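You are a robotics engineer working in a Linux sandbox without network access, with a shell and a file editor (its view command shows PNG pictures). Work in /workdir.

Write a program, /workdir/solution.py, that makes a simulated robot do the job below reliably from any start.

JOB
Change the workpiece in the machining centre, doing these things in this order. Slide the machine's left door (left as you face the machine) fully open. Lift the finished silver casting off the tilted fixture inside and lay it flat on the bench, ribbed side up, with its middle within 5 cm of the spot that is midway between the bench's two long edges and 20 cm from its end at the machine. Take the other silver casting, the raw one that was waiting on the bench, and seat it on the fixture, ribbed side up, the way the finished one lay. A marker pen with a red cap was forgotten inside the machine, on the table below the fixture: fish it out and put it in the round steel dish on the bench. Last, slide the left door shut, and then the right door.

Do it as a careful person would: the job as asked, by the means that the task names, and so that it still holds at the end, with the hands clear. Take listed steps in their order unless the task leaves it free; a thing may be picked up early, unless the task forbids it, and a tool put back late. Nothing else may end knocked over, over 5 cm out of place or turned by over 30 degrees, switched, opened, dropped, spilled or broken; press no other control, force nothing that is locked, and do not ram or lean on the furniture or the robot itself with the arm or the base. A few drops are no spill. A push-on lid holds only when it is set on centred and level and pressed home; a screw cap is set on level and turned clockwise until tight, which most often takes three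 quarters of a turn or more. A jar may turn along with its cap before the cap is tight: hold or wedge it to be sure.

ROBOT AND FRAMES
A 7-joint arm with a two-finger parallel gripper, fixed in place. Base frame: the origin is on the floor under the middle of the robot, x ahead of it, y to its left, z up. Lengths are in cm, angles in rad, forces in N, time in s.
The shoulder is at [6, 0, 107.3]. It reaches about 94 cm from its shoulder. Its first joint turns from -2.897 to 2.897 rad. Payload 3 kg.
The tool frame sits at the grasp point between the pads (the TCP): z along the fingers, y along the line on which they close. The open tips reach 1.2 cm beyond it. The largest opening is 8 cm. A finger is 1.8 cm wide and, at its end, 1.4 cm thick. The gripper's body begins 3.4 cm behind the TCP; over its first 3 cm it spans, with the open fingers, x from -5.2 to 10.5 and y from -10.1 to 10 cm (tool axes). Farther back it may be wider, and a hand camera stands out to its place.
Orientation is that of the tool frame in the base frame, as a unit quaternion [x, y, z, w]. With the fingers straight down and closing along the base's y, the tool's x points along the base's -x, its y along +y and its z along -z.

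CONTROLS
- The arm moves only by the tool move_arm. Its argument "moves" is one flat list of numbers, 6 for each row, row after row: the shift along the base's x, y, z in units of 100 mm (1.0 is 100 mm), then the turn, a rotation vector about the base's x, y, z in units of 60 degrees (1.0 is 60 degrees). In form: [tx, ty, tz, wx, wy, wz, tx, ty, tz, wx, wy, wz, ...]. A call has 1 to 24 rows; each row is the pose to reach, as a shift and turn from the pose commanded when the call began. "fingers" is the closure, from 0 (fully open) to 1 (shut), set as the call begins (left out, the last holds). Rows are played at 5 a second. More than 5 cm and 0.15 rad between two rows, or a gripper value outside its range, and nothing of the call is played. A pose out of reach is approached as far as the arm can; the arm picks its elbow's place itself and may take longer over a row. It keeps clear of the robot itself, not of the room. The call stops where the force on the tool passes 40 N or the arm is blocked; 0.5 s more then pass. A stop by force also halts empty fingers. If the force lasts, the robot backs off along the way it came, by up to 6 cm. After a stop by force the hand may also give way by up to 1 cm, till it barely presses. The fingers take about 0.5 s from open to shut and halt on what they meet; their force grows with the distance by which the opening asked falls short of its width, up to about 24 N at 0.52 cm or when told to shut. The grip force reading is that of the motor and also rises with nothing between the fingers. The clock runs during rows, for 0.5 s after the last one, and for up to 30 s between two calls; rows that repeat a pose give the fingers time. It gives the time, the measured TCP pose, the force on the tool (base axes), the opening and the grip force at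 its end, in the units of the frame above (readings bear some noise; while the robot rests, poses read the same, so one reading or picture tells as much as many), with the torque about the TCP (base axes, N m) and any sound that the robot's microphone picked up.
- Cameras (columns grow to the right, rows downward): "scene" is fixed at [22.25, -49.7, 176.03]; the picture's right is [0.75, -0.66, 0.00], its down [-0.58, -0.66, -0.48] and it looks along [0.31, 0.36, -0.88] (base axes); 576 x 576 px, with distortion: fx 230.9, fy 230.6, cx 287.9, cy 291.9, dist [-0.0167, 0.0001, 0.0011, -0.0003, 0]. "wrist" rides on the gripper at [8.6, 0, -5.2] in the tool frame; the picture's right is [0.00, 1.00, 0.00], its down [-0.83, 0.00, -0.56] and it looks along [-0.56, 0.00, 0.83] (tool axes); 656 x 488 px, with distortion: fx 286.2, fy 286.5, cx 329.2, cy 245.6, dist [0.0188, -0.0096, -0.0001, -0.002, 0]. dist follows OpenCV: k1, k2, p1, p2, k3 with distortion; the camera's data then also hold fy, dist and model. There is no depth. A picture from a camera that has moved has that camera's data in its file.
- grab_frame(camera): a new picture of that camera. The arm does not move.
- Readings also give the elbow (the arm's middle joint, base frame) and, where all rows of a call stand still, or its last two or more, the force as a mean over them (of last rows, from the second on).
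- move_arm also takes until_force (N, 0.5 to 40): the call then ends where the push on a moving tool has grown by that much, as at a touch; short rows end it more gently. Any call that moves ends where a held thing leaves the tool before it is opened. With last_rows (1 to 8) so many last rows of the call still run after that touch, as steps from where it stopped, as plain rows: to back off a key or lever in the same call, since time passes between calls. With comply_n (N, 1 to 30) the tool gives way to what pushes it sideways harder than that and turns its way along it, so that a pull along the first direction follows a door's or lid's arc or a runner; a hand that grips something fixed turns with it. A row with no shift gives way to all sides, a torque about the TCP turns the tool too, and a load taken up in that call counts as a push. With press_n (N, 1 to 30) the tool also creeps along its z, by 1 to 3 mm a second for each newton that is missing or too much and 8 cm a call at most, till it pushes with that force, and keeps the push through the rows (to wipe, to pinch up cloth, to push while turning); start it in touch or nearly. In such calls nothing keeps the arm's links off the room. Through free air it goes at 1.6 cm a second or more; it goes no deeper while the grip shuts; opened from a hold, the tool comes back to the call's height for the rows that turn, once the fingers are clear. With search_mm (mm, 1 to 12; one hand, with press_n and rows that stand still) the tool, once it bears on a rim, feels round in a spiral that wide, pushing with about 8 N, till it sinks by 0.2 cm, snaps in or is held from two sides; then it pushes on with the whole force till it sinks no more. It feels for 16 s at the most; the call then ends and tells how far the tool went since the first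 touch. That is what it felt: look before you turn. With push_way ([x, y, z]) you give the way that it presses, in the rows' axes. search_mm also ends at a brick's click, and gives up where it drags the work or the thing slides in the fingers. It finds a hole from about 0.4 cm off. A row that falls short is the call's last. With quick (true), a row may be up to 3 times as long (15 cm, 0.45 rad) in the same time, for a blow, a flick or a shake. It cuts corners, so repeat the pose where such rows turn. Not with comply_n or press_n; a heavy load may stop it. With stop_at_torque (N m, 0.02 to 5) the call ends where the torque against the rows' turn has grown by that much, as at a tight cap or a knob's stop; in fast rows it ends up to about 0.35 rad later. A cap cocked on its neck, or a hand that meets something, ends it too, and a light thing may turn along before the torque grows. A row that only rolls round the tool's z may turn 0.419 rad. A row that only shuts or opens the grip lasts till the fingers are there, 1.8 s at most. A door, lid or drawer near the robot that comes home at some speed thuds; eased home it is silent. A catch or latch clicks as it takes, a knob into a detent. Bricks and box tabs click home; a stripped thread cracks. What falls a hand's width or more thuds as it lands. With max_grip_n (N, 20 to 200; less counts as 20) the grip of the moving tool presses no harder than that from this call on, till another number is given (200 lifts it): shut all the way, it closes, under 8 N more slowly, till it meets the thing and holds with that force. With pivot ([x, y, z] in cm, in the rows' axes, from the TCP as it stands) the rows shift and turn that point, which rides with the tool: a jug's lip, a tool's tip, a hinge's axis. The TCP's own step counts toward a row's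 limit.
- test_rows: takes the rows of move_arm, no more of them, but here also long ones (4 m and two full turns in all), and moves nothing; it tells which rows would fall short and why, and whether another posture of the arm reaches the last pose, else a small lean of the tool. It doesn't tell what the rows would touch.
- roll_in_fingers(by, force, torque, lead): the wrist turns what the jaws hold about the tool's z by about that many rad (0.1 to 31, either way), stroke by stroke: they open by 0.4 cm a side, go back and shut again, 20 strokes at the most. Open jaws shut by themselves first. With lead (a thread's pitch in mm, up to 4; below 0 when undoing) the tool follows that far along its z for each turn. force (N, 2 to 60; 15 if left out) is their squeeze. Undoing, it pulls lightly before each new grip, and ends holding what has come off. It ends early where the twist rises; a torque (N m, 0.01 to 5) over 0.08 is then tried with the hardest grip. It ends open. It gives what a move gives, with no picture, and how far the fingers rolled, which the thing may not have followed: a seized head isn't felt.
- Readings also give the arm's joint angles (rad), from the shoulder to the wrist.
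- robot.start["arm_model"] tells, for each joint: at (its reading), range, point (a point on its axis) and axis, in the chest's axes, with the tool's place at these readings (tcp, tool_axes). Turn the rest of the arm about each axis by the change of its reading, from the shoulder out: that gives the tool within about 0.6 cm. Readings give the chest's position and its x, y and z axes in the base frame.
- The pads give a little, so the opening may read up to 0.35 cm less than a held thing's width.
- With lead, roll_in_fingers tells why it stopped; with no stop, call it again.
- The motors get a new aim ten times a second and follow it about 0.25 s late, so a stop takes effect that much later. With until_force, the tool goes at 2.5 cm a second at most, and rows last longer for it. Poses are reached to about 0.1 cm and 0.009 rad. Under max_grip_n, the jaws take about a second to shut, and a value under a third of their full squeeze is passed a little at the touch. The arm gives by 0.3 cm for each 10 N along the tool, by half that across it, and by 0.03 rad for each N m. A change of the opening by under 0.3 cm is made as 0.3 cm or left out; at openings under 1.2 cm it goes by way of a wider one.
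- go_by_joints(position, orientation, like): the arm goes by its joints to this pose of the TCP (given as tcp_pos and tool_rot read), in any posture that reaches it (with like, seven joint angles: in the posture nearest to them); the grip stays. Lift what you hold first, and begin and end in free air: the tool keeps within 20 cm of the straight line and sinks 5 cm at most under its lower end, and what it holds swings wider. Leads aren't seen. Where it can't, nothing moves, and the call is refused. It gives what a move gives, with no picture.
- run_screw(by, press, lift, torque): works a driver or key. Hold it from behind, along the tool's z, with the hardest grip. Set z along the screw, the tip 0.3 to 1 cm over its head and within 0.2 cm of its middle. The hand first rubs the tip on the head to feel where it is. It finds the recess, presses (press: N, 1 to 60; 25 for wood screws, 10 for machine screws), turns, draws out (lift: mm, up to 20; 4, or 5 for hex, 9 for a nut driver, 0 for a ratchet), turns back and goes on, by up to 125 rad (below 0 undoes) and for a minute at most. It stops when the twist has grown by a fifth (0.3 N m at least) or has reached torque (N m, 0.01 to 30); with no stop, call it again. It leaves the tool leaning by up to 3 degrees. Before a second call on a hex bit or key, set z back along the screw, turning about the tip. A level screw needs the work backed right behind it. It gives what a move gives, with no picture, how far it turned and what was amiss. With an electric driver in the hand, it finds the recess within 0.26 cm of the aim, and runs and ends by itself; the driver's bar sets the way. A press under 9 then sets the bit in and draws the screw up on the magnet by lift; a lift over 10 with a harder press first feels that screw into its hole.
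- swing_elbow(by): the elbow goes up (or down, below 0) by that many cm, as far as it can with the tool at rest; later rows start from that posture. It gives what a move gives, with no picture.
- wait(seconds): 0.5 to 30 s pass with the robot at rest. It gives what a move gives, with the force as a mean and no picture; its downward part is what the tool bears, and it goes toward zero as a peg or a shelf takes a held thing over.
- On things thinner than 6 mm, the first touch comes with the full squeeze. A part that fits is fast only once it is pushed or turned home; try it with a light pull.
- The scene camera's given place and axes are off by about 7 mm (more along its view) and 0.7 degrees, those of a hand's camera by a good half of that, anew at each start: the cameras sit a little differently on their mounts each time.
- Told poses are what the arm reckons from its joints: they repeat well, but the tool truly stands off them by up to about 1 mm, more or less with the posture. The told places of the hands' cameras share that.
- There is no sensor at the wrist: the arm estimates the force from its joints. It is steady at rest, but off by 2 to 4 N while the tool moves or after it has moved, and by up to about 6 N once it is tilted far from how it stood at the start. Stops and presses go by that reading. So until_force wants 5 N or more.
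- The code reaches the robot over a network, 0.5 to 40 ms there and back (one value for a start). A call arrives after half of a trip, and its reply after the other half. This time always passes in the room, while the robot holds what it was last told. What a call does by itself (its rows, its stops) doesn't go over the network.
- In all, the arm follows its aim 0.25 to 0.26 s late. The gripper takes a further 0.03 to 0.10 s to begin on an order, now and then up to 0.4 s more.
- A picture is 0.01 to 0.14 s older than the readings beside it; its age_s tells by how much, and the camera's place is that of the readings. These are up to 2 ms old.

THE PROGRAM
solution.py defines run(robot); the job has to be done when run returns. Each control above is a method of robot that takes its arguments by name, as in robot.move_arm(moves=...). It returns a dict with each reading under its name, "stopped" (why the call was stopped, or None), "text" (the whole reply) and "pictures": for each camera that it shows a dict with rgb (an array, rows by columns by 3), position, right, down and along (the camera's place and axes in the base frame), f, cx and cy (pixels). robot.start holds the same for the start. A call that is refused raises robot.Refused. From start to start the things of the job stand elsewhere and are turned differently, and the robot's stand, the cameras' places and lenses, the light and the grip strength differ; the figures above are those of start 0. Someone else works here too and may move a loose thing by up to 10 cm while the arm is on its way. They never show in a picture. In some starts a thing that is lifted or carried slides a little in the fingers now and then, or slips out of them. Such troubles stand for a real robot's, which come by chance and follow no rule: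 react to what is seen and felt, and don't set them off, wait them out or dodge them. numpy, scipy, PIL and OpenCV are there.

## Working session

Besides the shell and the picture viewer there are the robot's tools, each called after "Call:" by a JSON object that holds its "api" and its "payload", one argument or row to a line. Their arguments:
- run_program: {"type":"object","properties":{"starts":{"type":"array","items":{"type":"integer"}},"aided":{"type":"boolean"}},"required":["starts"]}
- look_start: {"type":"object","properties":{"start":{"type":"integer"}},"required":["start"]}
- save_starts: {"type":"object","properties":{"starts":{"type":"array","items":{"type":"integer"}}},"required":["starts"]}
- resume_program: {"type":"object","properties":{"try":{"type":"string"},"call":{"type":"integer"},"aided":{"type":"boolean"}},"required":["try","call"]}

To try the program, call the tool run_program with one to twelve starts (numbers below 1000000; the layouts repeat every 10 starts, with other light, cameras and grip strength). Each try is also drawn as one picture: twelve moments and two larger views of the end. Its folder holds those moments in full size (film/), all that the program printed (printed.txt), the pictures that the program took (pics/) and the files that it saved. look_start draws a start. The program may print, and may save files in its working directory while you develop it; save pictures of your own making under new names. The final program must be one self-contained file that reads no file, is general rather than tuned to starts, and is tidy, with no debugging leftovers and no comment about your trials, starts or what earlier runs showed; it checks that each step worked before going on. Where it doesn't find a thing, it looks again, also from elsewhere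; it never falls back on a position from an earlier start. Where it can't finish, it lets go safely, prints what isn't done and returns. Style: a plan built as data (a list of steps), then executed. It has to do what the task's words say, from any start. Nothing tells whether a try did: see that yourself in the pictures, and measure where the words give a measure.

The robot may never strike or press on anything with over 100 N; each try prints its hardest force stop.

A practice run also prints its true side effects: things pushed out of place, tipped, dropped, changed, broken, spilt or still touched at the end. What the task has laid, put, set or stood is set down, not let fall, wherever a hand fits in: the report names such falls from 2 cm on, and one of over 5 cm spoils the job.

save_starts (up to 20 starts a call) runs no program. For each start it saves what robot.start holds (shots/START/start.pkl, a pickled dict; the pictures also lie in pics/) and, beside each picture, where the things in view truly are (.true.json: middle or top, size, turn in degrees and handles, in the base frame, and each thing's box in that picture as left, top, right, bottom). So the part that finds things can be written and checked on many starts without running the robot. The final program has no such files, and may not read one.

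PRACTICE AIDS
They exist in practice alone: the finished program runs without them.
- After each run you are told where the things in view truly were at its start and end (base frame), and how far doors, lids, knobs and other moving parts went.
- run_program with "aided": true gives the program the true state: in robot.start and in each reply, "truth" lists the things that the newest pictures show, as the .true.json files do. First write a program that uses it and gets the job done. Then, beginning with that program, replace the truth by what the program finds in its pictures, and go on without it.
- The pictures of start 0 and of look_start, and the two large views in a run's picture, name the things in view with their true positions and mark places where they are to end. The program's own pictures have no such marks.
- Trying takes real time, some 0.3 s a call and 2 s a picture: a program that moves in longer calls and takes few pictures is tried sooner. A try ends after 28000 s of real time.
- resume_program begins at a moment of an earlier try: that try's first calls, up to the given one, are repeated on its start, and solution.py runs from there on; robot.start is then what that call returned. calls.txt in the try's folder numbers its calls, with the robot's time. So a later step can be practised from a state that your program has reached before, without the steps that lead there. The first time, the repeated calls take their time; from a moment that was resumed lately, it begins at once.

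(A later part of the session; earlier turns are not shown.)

```bash
cd /workdir; cat src/g_job.py
```

```text
# ------------------------------------------------------------------- the job

FINISHED, RAW, PEN = "finished casting", "raw casting", "pen"
FRONT, PORCH, OVER_BENCH = (-6, -19, 145), (-12, 22, 135), (-33, 38, 112)  # in the machine's frame
BEFORE_FIXTURE = (22, 12, 144)
LOOK_ROUND = (-45, -20, -70, 10, -100)  # headings from the shoulder
SURVEY_VIEWS = [((-8, -21, 150), 0), ((5, -25, 150), 35), ((5, -21, 150), -35)]  # eye, roll
BENCH_VIEWS = [((-41, 24, 130), (-38, 58, 72)), ((-54, 22, 126), (-42, 56, 72))]  # eye, target
TABLE_VIEWS = [((11, 0, 122), (32, 0, 93)), ((8, 16, 122), (30, 12, 93)),
               ((6, -8, 124), (28, -10, 93))]
RING_GRIPS = [hand([2.54, -1.41, 0.9], yaw) for yaw in (264.5, 84.5)]  # astride the bore's wall
RING_WALL, RING_OPENING, PEN_WIDTH = (0.9, 1.65), 2.6, (1.3, 2.3)
CLAMP_CLEARANCE = 9.7
SAG = 0.9  # how far the arm gives when it takes up a casting's weight
ALL_ROUND = span(-180, 177, 3)
PEN_GRIPS = [(2.2, 58), (4.0, 38), (5.2, 15)]  # from its middle, and how askew the hand may be there
WAYS_TO_PEN = [  # shifts from a grip: down before the fixture, then level in under it
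    np.array([(-run, 0, 12), (-run, 0, 7), (-run, 0, 2.6), (0, 0, 2.6)]) for run in (3, 6, 9, 12)]
HAND_OUTLINE = [(-5.45, 1.6), (-3.3, 6), (-1.8, 10.5), (1.8, 10.5), (3.3, 6)]  # half, in tool x and y
HAND_POINTS = np.vstack([
    [(x, side * y, z) for x, y in HAND_OUTLINE for side in (-1, 1) for z in span(-10, -3.4, 0.66)],
    apply(CAMERA, shifts((-1.5, 1.5), span(-2.1, 2.1, 0.7), (-2.3, 0))[:, :3, 3]),
    *[circle(0, 0, z, 5.5, 2.5)[:, :3] for z in span(-30, -10, 2.5)]])


def require(condition, problem):
    if not condition:
        raise StepFailed(problem)


def within(value, limits):
    return limits[0] <= value <= limits[1]


def alike(A, B, distance, angle):
    return np.all(np.less(gap(A, B), (distance, angle)))


def raised(T, height):
    return shift(z=height) @ T


def leaned_into_reach(T):
    """A tool pose, tipped outward as far as it takes for the arm to reach it."""
    axis = toward(bearing(T[:3, 3]) - 90)
    for lean in np.radians(span(0, 30, 2)):
        leaned = pose(T[:3, 3], Rotation.from_rotvec(lean * axis).as_matrix() @ T[:3, :3])
        if reachable(leaned):
            return leaned
    raise StepFailed("a place on the bench is out of reach")


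def way_to_handle(grip):
    """Poses that lead to a grip on a door's handle, the last stretch along the fingers."""
    return [raised(backed(grip, 6), 5), backed(grip, 4)]


def room_on_way(points, way):
    return room_in_machine(np.vstack([points + step for step in [0, *way]]))


def pen_grips(pen):
    """The grips that the hand has room for, in the machine's frame: merit, pose, angle and way."""
    options = []
    for yaw, pitch, (back, most_askew) in itertools.product(span(-50, 50, 5), (25, 30, 35), PEN_GRIPS):
        along = pen[:3, 0] * np.sign(pen[:3, 0] @ toward(yaw) + 1e-9)
        askew = abs(wrap(heading(along) - yaw))
        grip = hand(pen[:3, 3] - back * along + [0, 0, 0.75], yaw, pitch)
        far_end = grip[:3, 3] + (PEN_LENGTH / 2 + back) * toward(yaw) - [0, 0, 0.75]
        points = np.vstack([apply(grip, HAND_POINTS), far_end])
        for way in WAYS_TO_PEN if askew <= most_askew else ():
            room = room_on_way(points, way)
            merit = min(room, 1.4) - (askew / 40) ** 2 - 0.2 * back + 0.04 * way[0, 0]
            options += [(merit, grip, askew, way)] if room > 0.3 else []
    return options


def last_push(T, place):
    """The shift that brings a casting near enough to a place, if it is not so yet."""
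    way = (place - T[:3, 3]) * [1, 1, 0]
    return way - 1.8 * unit(way) if np.linalg.norm(way) > 2.8 else np.zeros(3)


class Job:
    """What has been seen so far, and the actions and checks that the plan is made of."""

    def __init__(self, robot):
        self.arm = Arm(robot)
        self.machine = self.seat = self.bench = self.dish = None
        self.fixture_views = []
        self.sharpness = 0.0  # the share of a casting's edges that this camera shows
        self.doors = {LEFT: SHUT, RIGHT: OPEN}  # where to look for them first
        self.things = {}  # where the castings and the pen were last seen or left
        self.carried = self.held = None  # what is in the fingers, and its pose in the tool frame
        self.vacated = None  # where the raw casting lay
        self.trail = []  # the way back out of a tight place

    # Getting about

    def at(self, point):
        return apply(self.machine, point)

    def local(self, T):
        return inverse(self.machine) @ T

    def is_in_machine(self, T):
        return self.local(T)[0, 3] > 0

    def on_edge(self, place):
        """The hand lying level, so that the held casting's weight rests on the finger in its bore."""
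        roll = -90 * np.sign(apply(self.held, [*BORE, 0])[1])
        return hand(place, bearing(place) - 72, 97, roll)

    def on_edge_over(self, T):
        return self.on_edge([*T[:2, 3], BENCH_TOP + 30])

    def station(self, point, like=None):
        """The hand at a point of the machine's frame: upright and turned like a pose, or on edge."""
        place = self.at(point)
        if self.carried in (FINISHED, RAW):
            return self.on_edge(place)
        return hand(place, bearing(place) - (0 if like is None else wrist_turn(like)))

    def travel(self, T):
        """Move through free air, going round the front of the robot with the elbow up."""
        start, end = self.local(self.arm.tool)[1, 3], self.local(T)[1, 3]
        for point in (FRONT, PORCH, OVER_BENCH)[::1 if start < end else -1]:
            if min(start, end) + 6 < point[1] < max(start, end) - 2:
                self.arm.move(self.station(point, like=T))
                self.arm.raise_elbow()
        self.arm.move(T)

    def go_in(self, *poses, step=3.0):
        for T in poses:
            self.trail.append(self.arm.tool)
            self.arm.move(T, step=step)

    def go_out(self, step=3.0, keep=0):
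        while len(self.trail) > keep:
            self.arm.move(self.trail[-1], step=step)
            self.trail.pop()

    def look_from(self, eye, target, roll=0.0):
        self.travel(viewpoint(eye, target, roll))
        return self.arm.look()

    def convincing(self, quality):
        return quality > 0.72 * self.sharpness

    # Holding things

    def take_hold(self, name, T):
        self.carried, self.held = name, inverse(self.arm.tool) @ T
        self.arm.top_step = FREE_STEP if name == PEN else LOADED_STEP

    def lose_hold(self):
        self.things[self.carried] = self.arm.tool @ self.held
        self.carried = self.held = None
        self.arm.top_step = FREE_STEP

    def carrying(self, T):
        """The tool pose that has the held thing at a pose."""
        return T @ inverse(self.held)

    def see_in_fingers(self):
        """Measure how the held thing now sits in the grip."""
        view, tool = self.arm.look(), self.arm.tool
        require(self.arm.squeezes, f"the {self.carried} is no longer in the fingers")
        if self.carried == PEN:
            T = pen_in_fingers(view, tool, self.held)
        else:
            T, quality = casting_in_fingers(view, tool, self.held)
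            require(self.convincing(quality), "the casting in the fingers could not be made out")
        self.held = inverse(tool) @ T
        return view

    # The machine and its doors

    def spot_machine(self):
        """The machine's rough frame, from a look round with the arm drawn in."""
        way = bearing(self.arm.tool[:3, 3])
        self.arm.move(hand(SHOULDER + 22 * toward(way) + [0, 0, 40], way))
        for way in LOOK_ROUND:
            middle = np.append((SHOULDER + 78 * toward(way))[:2], SEAT[2, 3])
            view = self.arm.look_from(viewpoint(SHOULDER + 15 * toward(way) + [0, 0, 43], middle))
            rough, _ = search_casting(view, middle, 33, SEAT_TILT, way - 90 + span(-45, 45, 3))
            casting, quality = casting_near(view, rough, 1.0)
            if quality > 0.33:
                return machine_under(casting)
        raise StepFailed("no casting was seen on the fixture")

    def survey_machine(self, views):
        machine, mount_error, quality = survey(views, self.machine)
        require(quality > 0.3, "the views of the fixture do not agree")
        self.machine, self.arm.mount_error = machine, mount_error
        self.seat = self.things[FINISHED] = machine @ SEAT
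        return quality

    def find_machine(self):
        self.arm.set_jaws(OPENING)
        self.machine = self.spot_machine()
        self.trail = [self.arm.tool]
        views = [self.arm.look_from(viewpoint(self.at(eye), self.at(SEAT[:3, 3]), roll))
                 for eye, roll in SURVEY_VIEWS]
        self.sharpness, self.fixture_views = self.survey_machine(views), views
        self.go_out()

    def machine_is_found(self):
        return self.seat is not None

    def handle_grip(self, side, slid):
        """The hand turns with the door, to keep clear of what stands beside the opening."""
        return self.machine @ hand([0, handle_y(side, slid), 136.5], side * 0.85 * slid, 58)

    def see_door(self, side):
        """Look for a door until it is seen from straight before its handle."""
        for guess in (self.doors[side], OPEN / 2, SHUT, OPEN):
            for _ in range(2):
                grip = self.handle_grip(side, guess)
                eye = grip[:3, 3] - 22 * toward(heading(grip[:3, 2])) + [0, 0, 6]
                slid, score = find_door(self.look_from(eye, grip[:3, 3] - [0, 0, 5]),
                                        self.machine, side)
                if score > 0.3 and abs(slid - guess) < 3:
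                    self.doors[side] = slid
                    return slid
                guess = np.clip(slid, SHUT, OPEN)
        raise StepFailed("the door's handle was not found")

    def slide_door(self, side, end):
        """Take a door's handle loosely between the fingers and ease it up to its stop."""
        arm, slid = self.arm, self.see_door(side)
        way = 1 if end == OPEN else -1
        arm.raise_elbow()
        arm.set_jaws(5.5)
        clear, before = way_to_handle(self.handle_grip(side, slid))
        arm.move(clear)
        self.go_in(before, self.handle_grip(side, slid), step=2)
        try:
            arm.set_jaws(2 * HANDLE_RADIUS + 0.7)
            if abs(end - slid) > 2:
                arm.move(self.handle_grip(side, end - 0.6 * way), step=1.1)
            arm.feel(self.handle_grip(side, end + 1.3 * way), 20, step=0.08)
        finally:
            self.trail = way_to_handle(arm.tool)
            self.doors[side] = abs(self.local(arm.tool)[1, 3]) - handle_y(LEFT, SHUT)
            arm.set_jaws(5.5)
        self.go_out()

    def door_is(self, side, end):
        return abs(self.see_door(side) - end) < 0.8

    # The bench

    def find_bench(self):
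        for eye, target in BENCH_VIEWS:
            view = self.look_from(self.at(eye), self.at(target))
            bench, score = find_bench(view, self.machine @ BENCH_FROM_MACHINE)
            if score > 0.25:
                self.bench = bench
                self.see_casting_on_bench(RAW, view)
                self.see_dish(view)
                return

    def bench_is_found(self):
        return self.dish is not None

    def is_over_bench(self, T):
        x, y, _ = apply(inverse(self.bench), T[:3, 3])
        return x < 0 and abs(y) < BENCH_WIDTH / 2

    def bench_views(self, last_seen, first=None):
        """Pictures to look for a thing in: the one at hand, one from close by, then wide ones."""
        if first is not None:
            yield first
        if last_seen is not None and self.is_over_bench(last_seen):
            place = np.append(last_seen[:2, 3], BENCH_TOP + 2)
            eye = SHOULDER + np.clip(radius(place) - 22, 40, 62) * toward(bearing(place))
            yield self.look_from(np.append(eye[:2], BENCH_TOP + 37), place)
        for eye, target in BENCH_VIEWS:
            yield self.look_from(self.at(eye), self.at(target))

    def castings_beside(self, name):
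        """The castings on the bench, other than the one named."""
        return [T for other, T in self.things.items()
                if other not in (name, PEN, self.carried) and self.is_over_bench(T)]

    def see_casting_on_bench(self, name, view=None):
        middle = apply(self.bench, [-45, -10, HALF_THICKNESS])
        for view in self.bench_views(self.things.get(name), view):
            rough, _ = search_casting(view, middle, 48, 0, ALL_ROUND, self.castings_beside(name))
            T, quality = casting_near(view, rough, 1.0)
            if self.convincing(quality):
                self.things[name] = T
                return T
        raise StepFailed(f"the {name} was not found on the bench")

    def see_dish(self, view=None):
        for view in self.bench_views(self.dish, view):
            dish, score = find_dish(view, self.bench, self.castings_beside(None))
            if score > 0.42:
                self.dish = dish
                return view
        raise StepFailed("the dish was not found")

    # Taking the castings

    def see_casting_on_fixture(self, name):
        for eye, roll in SURVEY_VIEWS[1:]:
            view = self.look_from(self.at(eye), self.seat[:3, 3], roll)
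            rough, _ = search_casting(view, self.seat[:3, 3], 12, SEAT_TILT,
                                      heading(self.seat[:3, 0]) + span(-45, 45, 3))
            for guess, reach in ((self.seat, 1.0), (rough, 1.0), (self.seat, 3.0)):
                T, quality = casting_near(view, guess, reach)
                if self.convincing(quality):
                    self.things[name] = T
                    return T
        raise StepFailed(f"the {name} was not found on the fixture")

    def see_casting_below(self, name):
        view = self.arm.look()
        for reach in (1.0, 3.0):
            T, quality = casting_near(view, self.things[name], reach)
            if self.convincing(quality):
                self.things[name] = T
                return T
        raise StepFailed(f"the {name} is not where it was seen")

    def grip_casting(self, name, grip):
        """From above a casting, close in on it by eye and grip the whole wall of its bore."""
        arm = self.arm
        self.go_in(backed(self.see_casting_below(name) @ grip, 2.8), step=2)
        casting = self.see_casting_below(name)
        arm.move(backed(casting @ grip, 2.4), step=1)
        arm.feel(backed(casting @ grip, -0.8), 8, step=0.15)
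        require(gap(arm.tool, casting @ grip)[0] < 0.6, "the fingers did not get round the wall")
        require(any(within(arm.set_jaws(0), RING_WALL) for _ in range(2)),
                "the fingers missed the bore's wall")
        self.take_hold(name, casting)

    def lift_casting(self, T):
        """Lift the casting to a pose, taking its weight first so that it drags on no guide pin."""
        rows = [raised(self.arm.tool, SAG * t) for t in (1 / 3, 2 / 3, 1)]
        end = raised(self.carrying(T), SAG)
        stopped = self.arm.play(rows + [between(rows[-1], end, t) for t in eased(16)])
        require(not stopped, stopped)
        self.see_in_fingers()

    def way_to_fixture(self, T):
        """Poses from the porch in to above a tool pose on the fixture, passing over the clamps."""
        above = pose(CLAMP_CLEARANCE * self.seat[:3, 2]) @ T
        before = pose(self.machine[:3, :3] @ [-35, 5, 0]) @ above
        return [self.station(PORCH, like=T), self.station(BEFORE_FIXTURE) if self.carried else before,
                above]

    def take_off_fixture(self, name):
        arm, grip = self.arm, RING_GRIPS[0]
        casting = self.seat if self.fixture_views else self.see_casting_on_fixture(name)
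        arm.set_jaws(RING_OPENING)
        porch, *way = self.way_to_fixture(casting @ grip)
        self.travel(porch)
        arm.raise_elbow()
        self.go_in(*way)
        if self.fixture_views:
            views, self.fixture_views = self.fixture_views + [arm.look()], []
            self.survey_machine(views)
        self.grip_casting(name, grip)
        self.lift_casting(self.seat @ shift(z=5))
        self.trail = self.way_to_fixture(self.carrying(self.seat))
        self.go_out()

    def draw_nearer(self, name):
        """Hook the shut fingers into a casting's bore, or a nearer pocket, and draw it in."""
        arm, casting = self.arm, self.things[name]
        bore = apply(casting, [*BORE, 1.4])
        out = toward(bearing(bore))
        place = bore - 1.8 * out if radius(bore) < 87 else min(apply(casting, POCKETS), key=radius)
        hook = leaned_into_reach(hand(place, bearing(bore) + 180))
        distance = max(radius(apply(casting, RING_GRIPS[0][:3, 3])) - 76.5, 2) + 1.2
        arm.set_jaws(0)
        self.travel(raised(hook, 8))
        require(alike(self.see_casting_below(name), casting, 1.2, 5), f"the {name} has moved")
        self.trail = [arm.tool]
        require(not arm.feel(hook, 10), "the fingers did not go into the casting")
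        arm.move(pose(-distance * out) @ hook, step=0.8)
        arm.move(pose(out) @ arm.tool, step=1)
        self.trail = [raised(arm.tool, 10)]
        self.go_out()

    def take_off_bench(self, name):
        for _ in range(4):
            casting = self.see_casting_on_bench(name)
            grips = [G for G in RING_GRIPS if reachable(backed(casting @ G, -0.5))]
            if grips:
                break
            self.draw_nearer(name)
        require(grips, f"the {name} lies out of reach")
        self.arm.set_jaws(RING_OPENING)
        self.travel(backed(casting @ grips[0], 9))
        self.grip_casting(name, grips[0])
        self.vacated = self.things[name]
        self.lift_casting(raised(self.vacated, 3))
        self.trail = [self.on_edge_over(self.arm.tool), raised(self.arm.tool, 7)]
        self.go_out()

    def take_casting(self, name):
        if self.carried:
            return
        if self.is_in_machine(self.things[name]):
            self.take_off_fixture(name)
        else:
            self.take_off_bench(name)

    # Setting the castings down

    def landing(self, place):
        """Where to lay the held casting: near a place, within reach and clear of the rest."""
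        others, now, options = self.castings_beside(None), self.arm.tool @ self.held, []
        along = turn("z", bearing(place))
        for short, aside, yaw in itertools.product(span(0, 9, 0.5), (-2, 0, 2), span(150, 230, 10)):
            T = flat(place + apply(along, [-short, aside, 0]), bearing(place) + yaw)
            if reachable(raised(self.carrying(T), -0.5)):
                room = min(room_beside(pose(push) @ T, others, self.dish)
                           for push in ([0, 0, 0], last_push(T, place)))
                cost = math.hypot(short, aside) + 0.01 * gap(now, T)[1] + 0.03 * abs(yaw - 185)
                options += [(cost - 2 * min(room, 3), T)] if room > 0.3 else []
        require(options, "the place on the bench is not free or out of reach")
        return min(options, key=lambda option: option[0])[1]

    def lay_on_bench(self, place):
        """Lay the held casting flat. If that is short of the place, the open fingers push it on."""
        arm = self.arm
        over = raised(self.carrying(self.landing(place)), 10)
        self.travel(self.on_edge_over(over))
        self.go_in(over)
        self.see_in_fingers()
        casting = self.landing(place)
        down, push = self.carrying(casting), last_push(casting, place)
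        arm.move(raised(down, 10))
        self.go_in(raised(down, 2.5), step=2)
        arm.feel(raised(down, -0.6), 17, step=0.2)
        require(arm.tool[2, 3] < down[2, 3] + 1.0, "the casting met something above the bench")
        arm.set_jaws(RING_OPENING)
        self.lose_hold()
        self.trail = [raised(down, 14)]
        if push.any():
            arm.move(raised(arm.tool, 0.4), step=1)
            end = pose(push) @ arm.tool
            end[2, 3] = (casting @ RING_GRIPS[0])[2, 3] + 1.2
            arm.move(leaned_into_reach(end), step=0.4)
        arm.move(raised(arm.tool, 3), step=1)
        self.go_out()

    def seat_casting(self):
        """Lower the held casting between the guide pins, measuring it afresh on the way."""
        arm = self.arm
        self.travel(self.station(PORCH, like=self.carrying(self.seat)))
        arm.raise_elbow()
        self.see_in_fingers()
        self.go_in(*self.way_to_fixture(self.carrying(self.seat))[1:])
        self.see_in_fingers()
        self.go_in(self.carrying(self.seat @ shift(y=0.05, z=5)), step=1.5)
        self.see_in_fingers()
        for _ in range(3):
            arm.move(self.carrying(self.seat @ shift(y=0.05, z=4.5)), step=1)
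            arm.feel(self.carrying(self.seat @ shift(z=-0.7)), 28, step=0.3)
            self.see_in_fingers()
            if alike(arm.tool @ self.held, self.seat, 0.7, 4):
                arm.set_jaws(RING_OPENING)
                self.lose_hold()
                arm.move(backed(arm.tool, 3), step=1)
                self.trail = self.way_to_fixture(backed(arm.tool, -3))
                return self.go_out()
            self.lift_casting(self.seat @ shift(z=4))
        raise StepFailed("the casting did not go down onto its seat")

    def unload(self):
        self.take_casting(FINISHED)
        self.lay_on_bench(apply(self.bench, SPOT))

    def finished_lies_on_spot(self):
        if self.carried or not self.is_over_bench(self.things[FINISHED]):
            return False
        T = self.see_casting_on_bench(FINISHED)
        return np.linalg.norm(T[:3, 3] - apply(self.bench, SPOT)) < 4.2 and T[2, 2] > 0.998

    def load(self):
        self.take_casting(RAW)
        self.seat_casting()

    def raw_is_seated(self):
        if self.carried or not self.is_in_machine(self.things[RAW]):
            return False
        return alike(self.see_casting_on_fixture(RAW), self.seat, 0.6, 1.8)

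    # The pen

    def see_pen_on_table(self):
        self.travel(self.station((-12, 0, 130)))
        self.trail = [self.arm.tool]
        for eye, target in TABLE_VIEWS:
            view = self.arm.look_from(viewpoint(self.at(eye), self.at(target)))
            pen, score = find_pen(view, TABLE_TOP + PEN_RADIUS)
            if score > 0.9:
                return pen
        raise StepFailed("the pen was not found")

    def see_pen_ahead(self):
        pen, score = find_pen(self.arm.look(), TABLE_TOP + PEN_RADIUS)
        require(score > 0.9, "the pen is not where it was seen")
        return pen

    def lower_fingers(self, grip, way):
        """From the start of a way, bring the fingers in under the fixture and down."""
        self.go_in(*[self.machine @ pose(step) @ grip for step in way[2:]], step=1.2)
        self.trail.append(self.arm.tool)
        self.arm.feel(self.machine @ grip, 10)

    def rake_pen(self, pen):
        """Put the shut fingers behind the pen's nearer end and draw it toward the door."""
        arm, pen, way = self.arm, self.local(pen), WAYS_TO_PEN[-1]
        inward = pen[:3, 0] * np.sign(pen[0, 0])
        end = pen[:3, 3] - PEN_LENGTH / 2 * inward
        rakes = [hand(end + [depth, 0, 0.75], 0, SEAT_TILT) for depth in span(0.4, 2.4, 0.2)]
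        rakes = [T for T in rakes if room_on_way(apply(T, HAND_POINTS), way) > 0.15]
        require(rakes and pen[0, 3] > 31, "the hand has no room at the pen")
        arm.move(self.machine @ pose(way[0]) @ rakes[-1], step=2)
        arm.set_jaws(0)
        self.lower_fingers(rakes[-1], way)
        drawn = shift(-4, 1.5 * inward[1]) @ self.local(arm.tool)
        arm.feel(self.machine @ drawn, 15, step=0.3)
        self.trail[-2:] = [self.machine @ raised(drawn, 3)]
        self.go_out(step=1.2, keep=2)
        arm.set_jaws(OPENING)

    def take_pen_off_table(self):
        """Grip the pen. One that lies too deep or askew is first brought round by the fingers."""
        arm, pen = self.arm, self.see_pen_on_table()
        self.trail.append(arm.tool)
        for _ in range(10):
            arm.set_jaws(OPENING)
            options = pen_grips(self.local(pen))
            if not options:
                self.rake_pen(pen)
                pen = self.see_pen_ahead()
                continue
            _, grip, askew, way = max(options, key=lambda option: option[0])
            arm.move(self.machine @ pose(way[0]) @ grip, step=2)
            expected, pen = pen, self.see_pen_ahead()
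            if not alike(pen, expected, 1.2, 8):
                continue
            self.lower_fingers(pose(self.local(pen - expected)[:3, 3]) @ grip, way)
            for width in span(2.5, 3 + askew / 20, 0.4)[::-1]:
                arm.set_jaws(width)
            if askew <= 25:
                return self.grip_pen(pen)
            arm.set_jaws(5.0)
            self.go_out(step=1.2, keep=2)
            pen = self.see_pen_ahead()
        raise StepFailed("the pen did not come into line with the hand")

    def grip_pen(self, pen):
        """Shut the fingers, which bring the pen into line, and come away with it."""
        arm = self.arm
        require(within(arm.set_jaws(0), PEN_WIDTH), "the fingers missed the pen")
        axis = np.cross(arm.tool[:3, 1], [0, 0, 1])
        middle = arm.tool[:3, 3] + axis * (axis @ (pen - arm.tool)[:3, 3])
        self.take_hold(PEN, flat([*middle[:2], pen[2, 3]], heading(axis)))
        self.go_out(step=1.5, keep=2)
        self.go_out()

    def laying_pen(self, place):
        """The tool pose that has the held pen level at a place, pointing along the bench."""
        return self.carrying(flat(place, heading(-np.sign(self.held[0, 0]) * self.bench[:3, 0])))

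    def lay_pen(self, place):
        self.go_in(raised(self.laying_pen(place), 2), step=2)
        self.arm.feel(self.laying_pen(place), 8)
        self.arm.set_jaws(self.arm.jaws + 1.2)
        self.lose_hold()
        self.go_out(step=1.5)

    def put_pen_away(self):
        if not self.carried:
            self.take_pen_off_table()
        self.see_dish()
        self.see_in_fingers()
        self.travel(raised(self.laying_pen(apply(self.dish, ON_SWARF)), 9))
        self.dish, score = dish_near(self.see_in_fingers(), self.dish)
        require(score > 0.33, "the dish is not where it was seen")
        self.lay_pen(apply(self.dish, ON_SWARF))

    def pen_is_in_dish(self):
        if self.carried or PEN not in self.things:
            return False
        pen, score = find_pen(self.see_dish(), BENCH_TOP + DISH_HEIGHT)
        return score > 0.5 and np.linalg.norm((pen - self.dish)[:2, 3]) < 3.5

    # After trouble

    def recover(self):
        """Back out to free air, leaving the fingers shut only on a thing that they carry."""
        self.arm.rest()
        if self.carried and not self.arm.squeezes:
            self.lose_hold()
        if self.arm.squeezes and not self.carried:
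            self.arm.set_jaws(self.arm.jaws + 1.5)
        self.go_out(step=1.5)

    def let_go_safely(self):
        """Set down what is held where it came from, or on the bench where room has been made."""
        self.recover()
        if self.carried == FINISHED and self.vacated is None:
            self.seat_casting()
        elif self.carried == PEN:
            place = np.append(self.vacated[:2, 3], BENCH_TOP + PEN_RADIUS + 1)
            self.travel(raised(self.laying_pen(place), 15))
            self.lay_pen(place)
        elif self.carried:
            self.lay_on_bench(self.vacated[:3, 3])


Step = collections.namedtuple("Step", "what act check arguments", defaults=[()])

PLAN = [
    Step("find the machine", Job.find_machine, Job.machine_is_found),
    Step("open the left door", Job.slide_door, Job.door_is, (LEFT, OPEN)),
    Step("find the bench, the raw casting and the dish", Job.find_bench, Job.bench_is_found),
    Step("lay the finished casting on the bench", Job.unload, Job.finished_lies_on_spot),
    Step("seat the raw casting on the fixture", Job.load, Job.raw_is_seated),
    Step("put the pen in the dish", Job.put_pen_away, Job.pen_is_in_dish),
    Step("shut the left door", Job.slide_door, Job.door_is, (LEFT, SHUT)),
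    Step("shut the right door", Job.slide_door, Job.door_is, (RIGHT, SHUT)),
]
TRIES = 5


def perform(job, step, troubles):
    """Do a step until its check holds. Tells whether it came to that."""
    for attempt in range(TRIES):
        try:
            if attempt:
                job.recover()
                if step.check(job, *step.arguments):
                    return True
            step.act(job, *step.arguments)
            require(step.check(job, *step.arguments), "the check after it did not hold")
            return True
        except troubles as trouble:
            print(f"Trouble with '{step.what}': {trouble}")
    return False


def run(robot):
    job, troubles = Job(robot), (StepFailed, robot.Refused)
    for index, step in enumerate(PLAN):
        if not perform(job, step, troubles):
            try:
                job.let_go_safely()
            except troubles as trouble:
                print(f"Trouble with letting go: {trouble}")
            print("Not done:", "; ".join(left.what for left in PLAN[index:]) + ".")
            return
    print("The job is done.")
```

```bash
cd /workdir; cat src/a_geometry.py src/f_arm.py; cat dev/e17.py dev/hooks.py dev/res.py dev/r.py dev/mk.sh
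```

```text
"""Change the workpiece in the machining centre.

The job is the list of steps in PLAN, at the end of this file. Lengths are in cm
and poses are 4 x 4 matrices. The program knows the shapes of the machine and of
the castings; where anything stands is measured with the cameras.
"""
import collections
import itertools
import math

import cv2
import numpy as np
from scipy.ndimage import maximum_filter
from scipy.optimize import least_squares
from scipy.spatial.transform import Rotation


class StepFailed(Exception):
    """A step could not be finished."""


# ------------------------------------------------------------------ geometry

def unit(v):
    v = np.asarray(v, float)
    return v / np.linalg.norm(v, axis=-1, keepdims=True)


def pose(position, rotation=np.eye(3)):
    T = np.eye(4)
    T[:3, :3], T[:3, 3] = rotation, position
    return T


def shift(x=0.0, y=0.0, z=0.0):
    return pose([x, y, z])


def turn(axis, degrees):
    return pose([0, 0, 0], Rotation.from_euler(axis, degrees, degrees=True).as_matrix())


def twist(six):
    """The pose given by a shift and a rotation vector."""
    return pose(six[:3], Rotation.from_rotvec(six[3:]).as_matrix())


def inverse(T):
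    return np.linalg.inv(T)


def apply(T, points):
    return np.asarray(points, float) @ T[:3, :3].T + T[:3, 3]


def rotation_between(A, B):
    return Rotation.from_matrix(B[:3, :3] @ A[:3, :3].T).as_rotvec()


def gap(A, B):
    """Distance (cm) and angle (degrees) between two poses."""
    return (np.linalg.norm(B[:3, 3] - A[:3, 3]),
            math.degrees(np.linalg.norm(rotation_between(A, B))))


def heading(v):
    return math.degrees(math.atan2(v[1], v[0]))


def toward(degrees):
    return np.array([math.cos(math.radians(degrees)), math.sin(math.radians(degrees)), 0.0])


def wrap(degrees):
    return (degrees + 180) % 360 - 180


def flat(position, yaw):
    return pose(position) @ turn("z", yaw)


def hand(position, yaw, pitch=0.0, roll=0.0):
    """Tool pose: fingers pitched from straight down toward yaw, camera behind them."""
    return flat(position, yaw) @ turn("y", 180 - pitch) @ turn("z", roll)


def backed(T, distance):
    return T @ shift(z=-distance)


def span(low, high, step):
    return np.arange(low, high + step / 2, step)


def shifts(xs, ys, zs=(0.0,)):
    poses = np.tile(np.eye(4), (len(xs) * len(ys) * len(zs), 1, 1))
    poses[:, :3, 3] = list(itertools.product(xs, ys, zs))
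    return poses


def turns(axis, angles):
    return np.array([turn(axis, a) for a in angles])


def combine(*sets):
    """All products of one pose from each set."""
    poses = np.eye(4)[None]
    for more in sets:
        poses = (poses[:, None] @ np.reshape(more, (1, -1, 4, 4))).reshape(-1, 4, 4)
    return poses


# ------------------------------------------------------------------- the arm

SHOULDER = np.array([6.0, 0.0, 107.3])
OPENING = 8.0
WRIST = (0, 0, -20.7)  # in the tool frame
CAMERA = pose([8.6, 0, -5.2]) @ turn("y", -34.2) @ turn("z", 90)  # in the tool frame
ROWS_PER_CALL, RAMP = 24, 5
FREE_STEP, LOADED_STEP = 4.0, 2.4  # cm a row at most


def bearing(position):
    """The heading of a place as seen from the shoulder."""
    return heading(np.asarray(position) - SHOULDER)


def radius(position):
    return np.linalg.norm((np.asarray(position) - SHOULDER)[:2])


def lean_and_yaw(T):
    """A tool pose's lean from straight down, and its yaw on the turn that the wrist can make."""
    axis = np.cross([0, 0, -1.0], T[:3, 2]) + 1e-12
    lean = unit(axis) * math.acos(np.clip(-T[2, 2], -1, 1))
    yaw = heading(Rotation.from_rotvec(-lean).apply(-T[:3, 0]))
    return lean, bearing(T[:3, 3]) + 43 - wrap(bearing(T[:3, 3]) - yaw + 43)


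def wrist_turn(T):
    """About what the last joint reads at a pose, in degrees."""
    return bearing(T[:3, 3]) - lean_and_yaw(T)[1]


def stretch(T):
    """Distance from the shoulder to the wrist; the arm is straight at 71.9 cm."""
    joint = apply(T, WRIST) - SHOULDER
    along = joint @ T[:3, 2]
    return math.hypot(along, math.sqrt(joint @ joint - along ** 2) - 8.8)


def reachable(T):
    return stretch(T) < 71.1 and -192 < wrist_turn(T) < 100


def viewpoint(eye, target, roll=0.0):
    """The tool pose that shows a target, above the fingers, to a camera at eye."""
    ray = unit(np.asarray(target, float) - eye)
    T = hand([0, 0, 0], heading(ray), math.degrees(math.acos(-ray[2])) - 24)
    T = twist(np.r_[0, 0, 0, ray * math.radians(roll)]) @ T
    return pose(eye - apply(T, CAMERA[:3, 3])) @ T


def between(A, B, t):
    """The pose a share t of the way from A to B."""
    (lean_a, yaw_a), (lean_b, yaw_b) = lean_and_yaw(A), lean_and_yaw(B)
    place, lean = A[:3, 3] + t * (B[:3, 3] - A[:3, 3]), lean_a + t * (lean_b - lean_a)
    return twist(np.r_[place, lean]) @ hand([0, 0, 0], yaw_a + t * (yaw_b - yaw_a))


def rows_needed(A, B, step):
    """How many rows lead from A to B at step cm, and a like turn, a row."""
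    angle = 8 * math.radians(gap(A, between(A, B, 1 / 8))[1])
    return max(gap(A, B)[0] / step, angle / min(0.125, 0.04 * step))


def eased(count):
    """Shares of a way, row by row, that start and end slowly."""
    speeds = np.minimum(1, np.minimum(np.arange(1, count + 1), np.arange(count, 0, -1)) / RAMP)
    return np.cumsum(speeds) / speeds.sum()


class Arm:
    """The robot's controls, in poses."""

    def __init__(self, robot):
        self.robot = robot
        self.reading = robot.start
        self.mount_error = np.zeros(6)
        self.top_step = FREE_STEP

    @property
    def tool(self):
        return pose(self.reading["tcp_pos"], Rotation.from_quat(self.reading["tool_rot"]).as_matrix())

    @property
    def jaws(self):
        return self.reading["gripper_width"]

    @property
    def squeezes(self):
        return self.jaws > 0.6 and self.reading["grasp_force"] > 8

    def play(self, rows, **options):
        start, moves = self.tool, []
        for T in rows:
            moves += [*(T[:3, 3] - start[:3, 3]) / 10, *rotation_between(start, T) * 3 / math.pi]
        self.reading = self.robot.move_arm(moves=[float(v) for v in moves], **options)
        return self.reading["stopped"]

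    def move(self, target, step=4.0):
        """Move smoothly through free air and check that the hand got there."""
        step = min(step, self.top_step)
        calls = math.ceil(rows_needed(self.tool, target, step) / (ROWS_PER_CALL - RAMP) + 1e-6)
        for left in range(calls, 0, -1):
            start, end = self.tool, between(self.tool, target, 1 / left)
            count = min(math.ceil(rows_needed(start, end, step)) + RAMP - 1, ROWS_PER_CALL)
            stopped = self.play([between(start, end, t) for t in eased(count)])
            distance, angle = gap(self.tool, end)
            if stopped or distance > 1.8 or angle > 5:
                raise StepFailed(stopped or "the arm fell short of a pose")

    def feel(self, target, force, step=0.4):
        """Move slowly, up to a touch. Tells whether there was one."""
        start = self.tool
        count = int(np.clip(math.ceil(rows_needed(start, target, step)), 1, ROWS_PER_CALL))
        rows = [between(start, target, (i + 1) / count) for i in range(count)]
        return bool(self.play(rows, until_force=force))

    def set_jaws(self, width):
        self.reading = self.robot.move_arm(moves=[0.0] * 18, fingers=float(1 - width / OPENING))
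        return self.jaws

    def rest(self):
        self.reading = self.robot.wait(seconds=0.5)

    def look(self):
        """A picture from the hand's camera, with the arm at rest."""
        self.rest()
        picture = self.robot.grab_frame(camera="wrist")["pictures"]["wrist"]
        return View(picture, self.jaws).corrected(self.mount_error)

    def look_from(self, T):
        self.move(T)
        return self.look()

    def raise_elbow(self):
        """With the hand in free air, bring the elbow up into line with shoulder and hand."""
        joints, tool = self.reading["joint angles"], self.tool
        if abs(joints[2]) > 0.25:
            like = [math.radians(bearing(apply(tool, WRIST))), joints[1] * math.cos(joints[2]), 0,
                    joints[3], joints[4], joints[5], joints[6]]
            self.reading = self.robot.go_by_joints(
                position=self.reading["tcp_pos"], orientation=self.reading["tool_rot"], like=like)

def shove(dist,side):
    def act(job):
        arm=job.arm; T=job.see_casting_on_bench(RAW)
        out=toward(bearing(T[:3,3])+side); rim=apply(T,RIM); lat=np.abs((rim-T[:3,3])@np.cross([0,0,1],out))
        near=rim[lat<1.5][np.argmin(rim[lat<1.5]@out)]
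        a=hand([*(near-4*out)[:2],73.9],bearing(near)+180); arm.set_jaws(0)
        job.travel(raised(a,10)); arm.move(a,step=1); arm.move(leaned_into_reach(pose((dist+3)*out)@a),step=0.6); arm.move(pose(-2*out)@arm.tool); arm.move(raised(pose(-2*out)@arm.tool,12))
        T=job.see_casting_on_bench(RAW); print('r_bore',radius(apply(T,[*BORE,0])),heading(T[:3,0]))
        job.take_off_bench(RAW); print('taken at',job.vacated[:3,3]); job.lay_on_bench(np.array([19.,78.,73.5]))
    s=Step('shove',act,lambda j:True); ALL.append(s); return s
PLAN=[shove(7,0),shove(12,10),shove(14,-10),shove(15,0)]
TRIES=2

# ======== development hooks (not part of the final program)
import pickle as _pk, time as _tm
np.set_printoptions(precision=2,suppress=True,linewidth=200)
TRUTH={}
_log=open('log.txt','w',buffering=1)
def LOG(*a): print(*a,file=_log)
def six(D): return np.r_[D[:3,3],np.degrees(rotation_between(np.eye(4),D))]
class Spy:
    def __init__(s,r): s.r=r; s.start=r.start; s.Refused=r.Refused; s.n=0; s.arm=None; s.job=None; s.last=r.start; s.note(r.start)
    def note(s,r):
        for t in r.get('truth') or []:
            o=TRUTH.get(t['name'])
            if o and 'centre' in t and t['name'] in ('raw timing cover','marker pen','chip dish','timing cover casting') and (np.linalg.norm(np.subtract(o['centre'],t['centre']))>0.15): LOG('      truth:',t['name'],t['centre'],t.get('yaw'),t.get('tilt'))
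            TRUTH[t['name']]=t
    def __getattr__(s,name):
        f=getattr(s.r,name)
        def g(**k):
            r=f(**k); s.n+=1; s.note(r)
            if name=='grab_frame':
                p=dict(r['pictures'][k['camera']]); p['truth']=dict(TRUTH); p['width']=s.last['gripper_width']
                p['T']=pose(s.last['tcp_pos'],Rotation.from_quat(s.last['tool_rot']).as_matrix()); p['mount']=None if s.arm is None else s.arm.mount_error
                p['machine']=getattr(s.job,'machine',None)
                _pk.dump(p,open('%s%03d.pkl'%(k['camera'][0],s.n),'wb')); LOG('  #%d picture'%s.n)
            elif 'tcp_pos' in r:
                s.last=r
                LOG('  #%d %s t=%.1f'%(s.n,name[:5],r['time']),r['tcp_pos'],'F',r['force'],'w',r['gripper_width'],r['grasp_force'],'q',np.round(r['joint angles'],1),'el',(np.round(apply(inverse(s.job.machine),r['elbow'])) if s.job is not None and s.job.machine is not None else '[]'),(r['stopped'] or '')[11:50],' '.join(l for l in r['text'].split('\n') if 'sound' in l or 'heard' in l))
            return r
        return g
def _fmt(x):
    if isinstance(x,np.ndarray) and x.shape==(4,4): return 'T%s yaw %.1f tilt %.1f'%(x[:3,3],heading(x[:3,0]),math.degrees(math.acos(min(1,abs(x[2,2])))))
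    if isinstance(x,tuple): return ' | '.join(_fmt(y) for y in x)
    if isinstance(x,(float,np.floating)): return '%.2f'%x
    return str(x)[:80]
_depth=[0]
def _logged(f,name):
    def g(*a,**k):
        _depth[0]+=1
        try: r=f(*a,**k)
        finally: _depth[0]-=1
        if _depth[0]==0: LOG('    >',name,_fmt(r))
        return r
    return g
for _n in 'settle_casting search_casting casting_near casting_in_fingers survey find_door find_bench find_dish dish_near find_pen pen_in_fingers'.split(): globals()[_n]=_logged(globals()[_n],_n)
for _n in ('landing',): setattr(Job,_n,_logged(getattr(Job,_n),_n))
_init=Job.__init__
def _init2(self,robot):
    _init(self,robot); robot.arm=self.arm; robot.job=self
    if STATE:
        self.__dict__.update(STATE); self.arm.mount_error=STATE['_mount']
Job.__init__=_init2
_perform=perform
def perform(job,step,refused):
    LOG('==',step.what,'| call',job.arm.robot.n+CALL0)
    st={k:v for k,v in job.__dict__.items() if k not in('arm','fixture_views')}; st['_mount']=job.arm.mount_error; st['_call']=job.arm.robot.n+CALL0
    _pk.dump(st,open('state%d.pkl'%ALL.index(step),'wb'))
    return _perform(job,step,refused)
ALL=list(PLAN); CALL0=0; STATE=None
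_print=print
def print(*a,**k):
    _print(*a,**k)
    if not k: _print('!!',*a,file=_log)
_run=run
def run(robot): _run(Spy(robot))

_sif=Job.see_in_fingers
def _sif2(self):
    v=_sif(self)
    if self.carried!=PEN: LOG('    held: tcp in casting',inverse(self.held)[:3,3],min((six(self.held@G)[3:] for G in RING_GRIPS),key=np.linalg.norm))
    return v
Job.see_in_fingers=_sif2

_lf=Job.lower_fingers
def _lf2(self,grip,way):
    LOG('    lower',grip[:3,3],'yaw %.0f pitch %.0f run %.0f room %.1f'%(heading(grip[:3,2]),math.degrees(math.acos(-grip[2,2])),way[0,0],room_in_machine(apply(grip,HAND_POINTS))))
    return _lf(self,grip,way)
Job.lower_fingers=_lf2
# res.py run first [last]: writes dev/r.py to resume at PLAN[first]
import sys,pickle,base64
run,k=sys.argv[1],int(sys.argv[2]); last=int(sys.argv[3]) if len(sys.argv)>3 else 99
b=open('/workdir/runs/%s/state%d.pkl'%(run,k),'rb').read()
import re
call=[int(l.split()[-1]) for l in open('/workdir/runs/%s/log.txt'%run) if l.startswith('==')]
st=pickle.loads(b)
open('/workdir/dev/r.py','w').write('import base64\nSTATE=_pk.loads(base64.b64decode(%r)); CALL0=%d\nPLAN=PLAN[%d:%d]\n'%(base64.b64encode(b),st['_call'],k,last+1))
print('resume at call',st['_call'])
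import base64
STATE=_pk.loads(base64.b64decode(b'gASVXwUAAAAAAAB9lCiMB21hY2hpbmWUjBZudW1weS5fY29yZS5tdWx0aWFycmF5lIwMX3JlY29uc3RydWN0lJOUjAVudW1weZSMB25kYXJyYXmUk5RLAIWUQwFilIeUUpQoSwFLBEsEhpRoBYwFZHR5cGWUk5SMAmY4lImIh5RSlChLA4wBPJROTk5K/////0r/////SwB0lGKJQ4DQ3yW+upPmP9QDbbt6reY/AAAAAAAAAAB1ZLowth5DQNQDbbt6rea/0N8lvrqT5j8AAAAAAAAAAIC41XrQOvu/AAAAAAAAAAAAAAAAAAAAAAAAAAAAAPA/AAAAAAAAAAAAAAAAAAAAAAAAAAAAAAAAAAAAAAAAAAAAAAAAAADwP5R0lGKMBHNlYXSUaARoB0sAhZRoCYeUUpQoSwFLBEsEhpRoEYlDgNMDbbt6rea/PgIpKnp+4j8qmsu2O+bZv5mCcLEMqlNA0d8lvrqT5r8g3JkBkpPiv7UazLvFA9o/Htc1J6PjPsAAAAAAAAAAAHhJfPi8WuI/SIcVWX426j8AAAAAAGBfQAAAAAAAAAAAAAAAAAAAAAAAAAAAAAAAAAAAAAAAAPA/lHSUYowFYmVuY2iUaARoB0sAhZRoCYeUUpQoSwFLBEsEhpRoEYlDgP+/V6LCluY/kV/y4HWq5j8AAAAAAAAAAD7KSlQ/6VJAkV/y4HWq5r//v1eiwpbmPwAAAAAAAAAAhvqY1VY+S0AAAAAAAAAAAAAAAAAAAAAA////////7z////////9RQAAAAAAAAAAAAAAAAAAAAAAAAAAAAAAAAAAAAAAAAPA/lHSUYowEZGlzaJRoBGgHSwCFlGgJh5RSlChLAUsESwSGlGgRiUOA/79XosKW5j+RX/LgdarmPwAAAAAAAAAAFK+2GnPGR0CRX/Lgdarmv/+/V6LCluY/AAAAAAAAAACAI9jyH8xEQAAAAAAAAAAAAAAAAAAAAAD////////vP////////1FAAAAAAAAAAAAAAAAAAAAAAAAAAAAAAAAAAAAAAAAA8D+UdJRijAlzaGFycG5lc3OUaAKMBnNjYWxhcpSTlGgRQwjxCiTgaQLnP5SGlFKUjAVkb29yc5R9lChLAWgtaBFDCDkzMzMzc0ZAlIaUUpRK/////0dARmZmZmZmZnWMBnRoaW5nc5R9lCiMEGZpbmlzaGVkIGNhc3RpbmeUaARoB0sAhZRoCYeUUpQoSwFLBEsEhpRoEYlDgD4INGH6W+e/giBaTP7e5T9lFho/n/zqPmc8Td0pFE5AqAaSCene5b/jtPvi41vnv5ZUcH/XQHY/3mNY6wXoUECAsuNF835uP+KfyoNYNXA/O0GODOH/7z/J1YheyVpSQAAAAAAAAAAAAAAAAAAAAAAAAAAAAAAAAAAAAAAAAPA/lHSUYowLcmF3IGNhc3RpbmeUaARoB0sAhZRoCYeUUpQoSwFLBEsEhpRoEYlDgKOvM9x+8eM/xHO4AWQG6b/nAUGFnaBuP1QSvzDlCzZATfLLdlwG6T8YC0O9k/HjPwo89j+r+GU/81rZUBwnVEDhQWLSniJyv4GgKTY4hFQ/rvfazOn/7z++c1tbIE9SQAAAAAAAAAAAAAAAAAAAAAAAAAAAAAAAAAAAAAAAAPA/lHSUYnWMB2NhcnJpZWSUTowEaGVsZJROjAd2YWNhdGVklE6MBXRyYWlslF2UjAZfbW91bnSUaARoB0sAhZRoCYeUUpQoSwFLBoWUaBGJQzAVB2cn5x2yv3KkfLc0MI2//MDkQzVOy79Xlr/YixiRv5MhgKwemXY/rMzBE7C/dr+UdJRijAVfY2FsbJRLTHUu'));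 CALL0=76
PLAN=PLAN[4:5]
#!/bin/bash
cat /workdir/src/[a-z]_*.py "$@" > /workdir/solution.py
```

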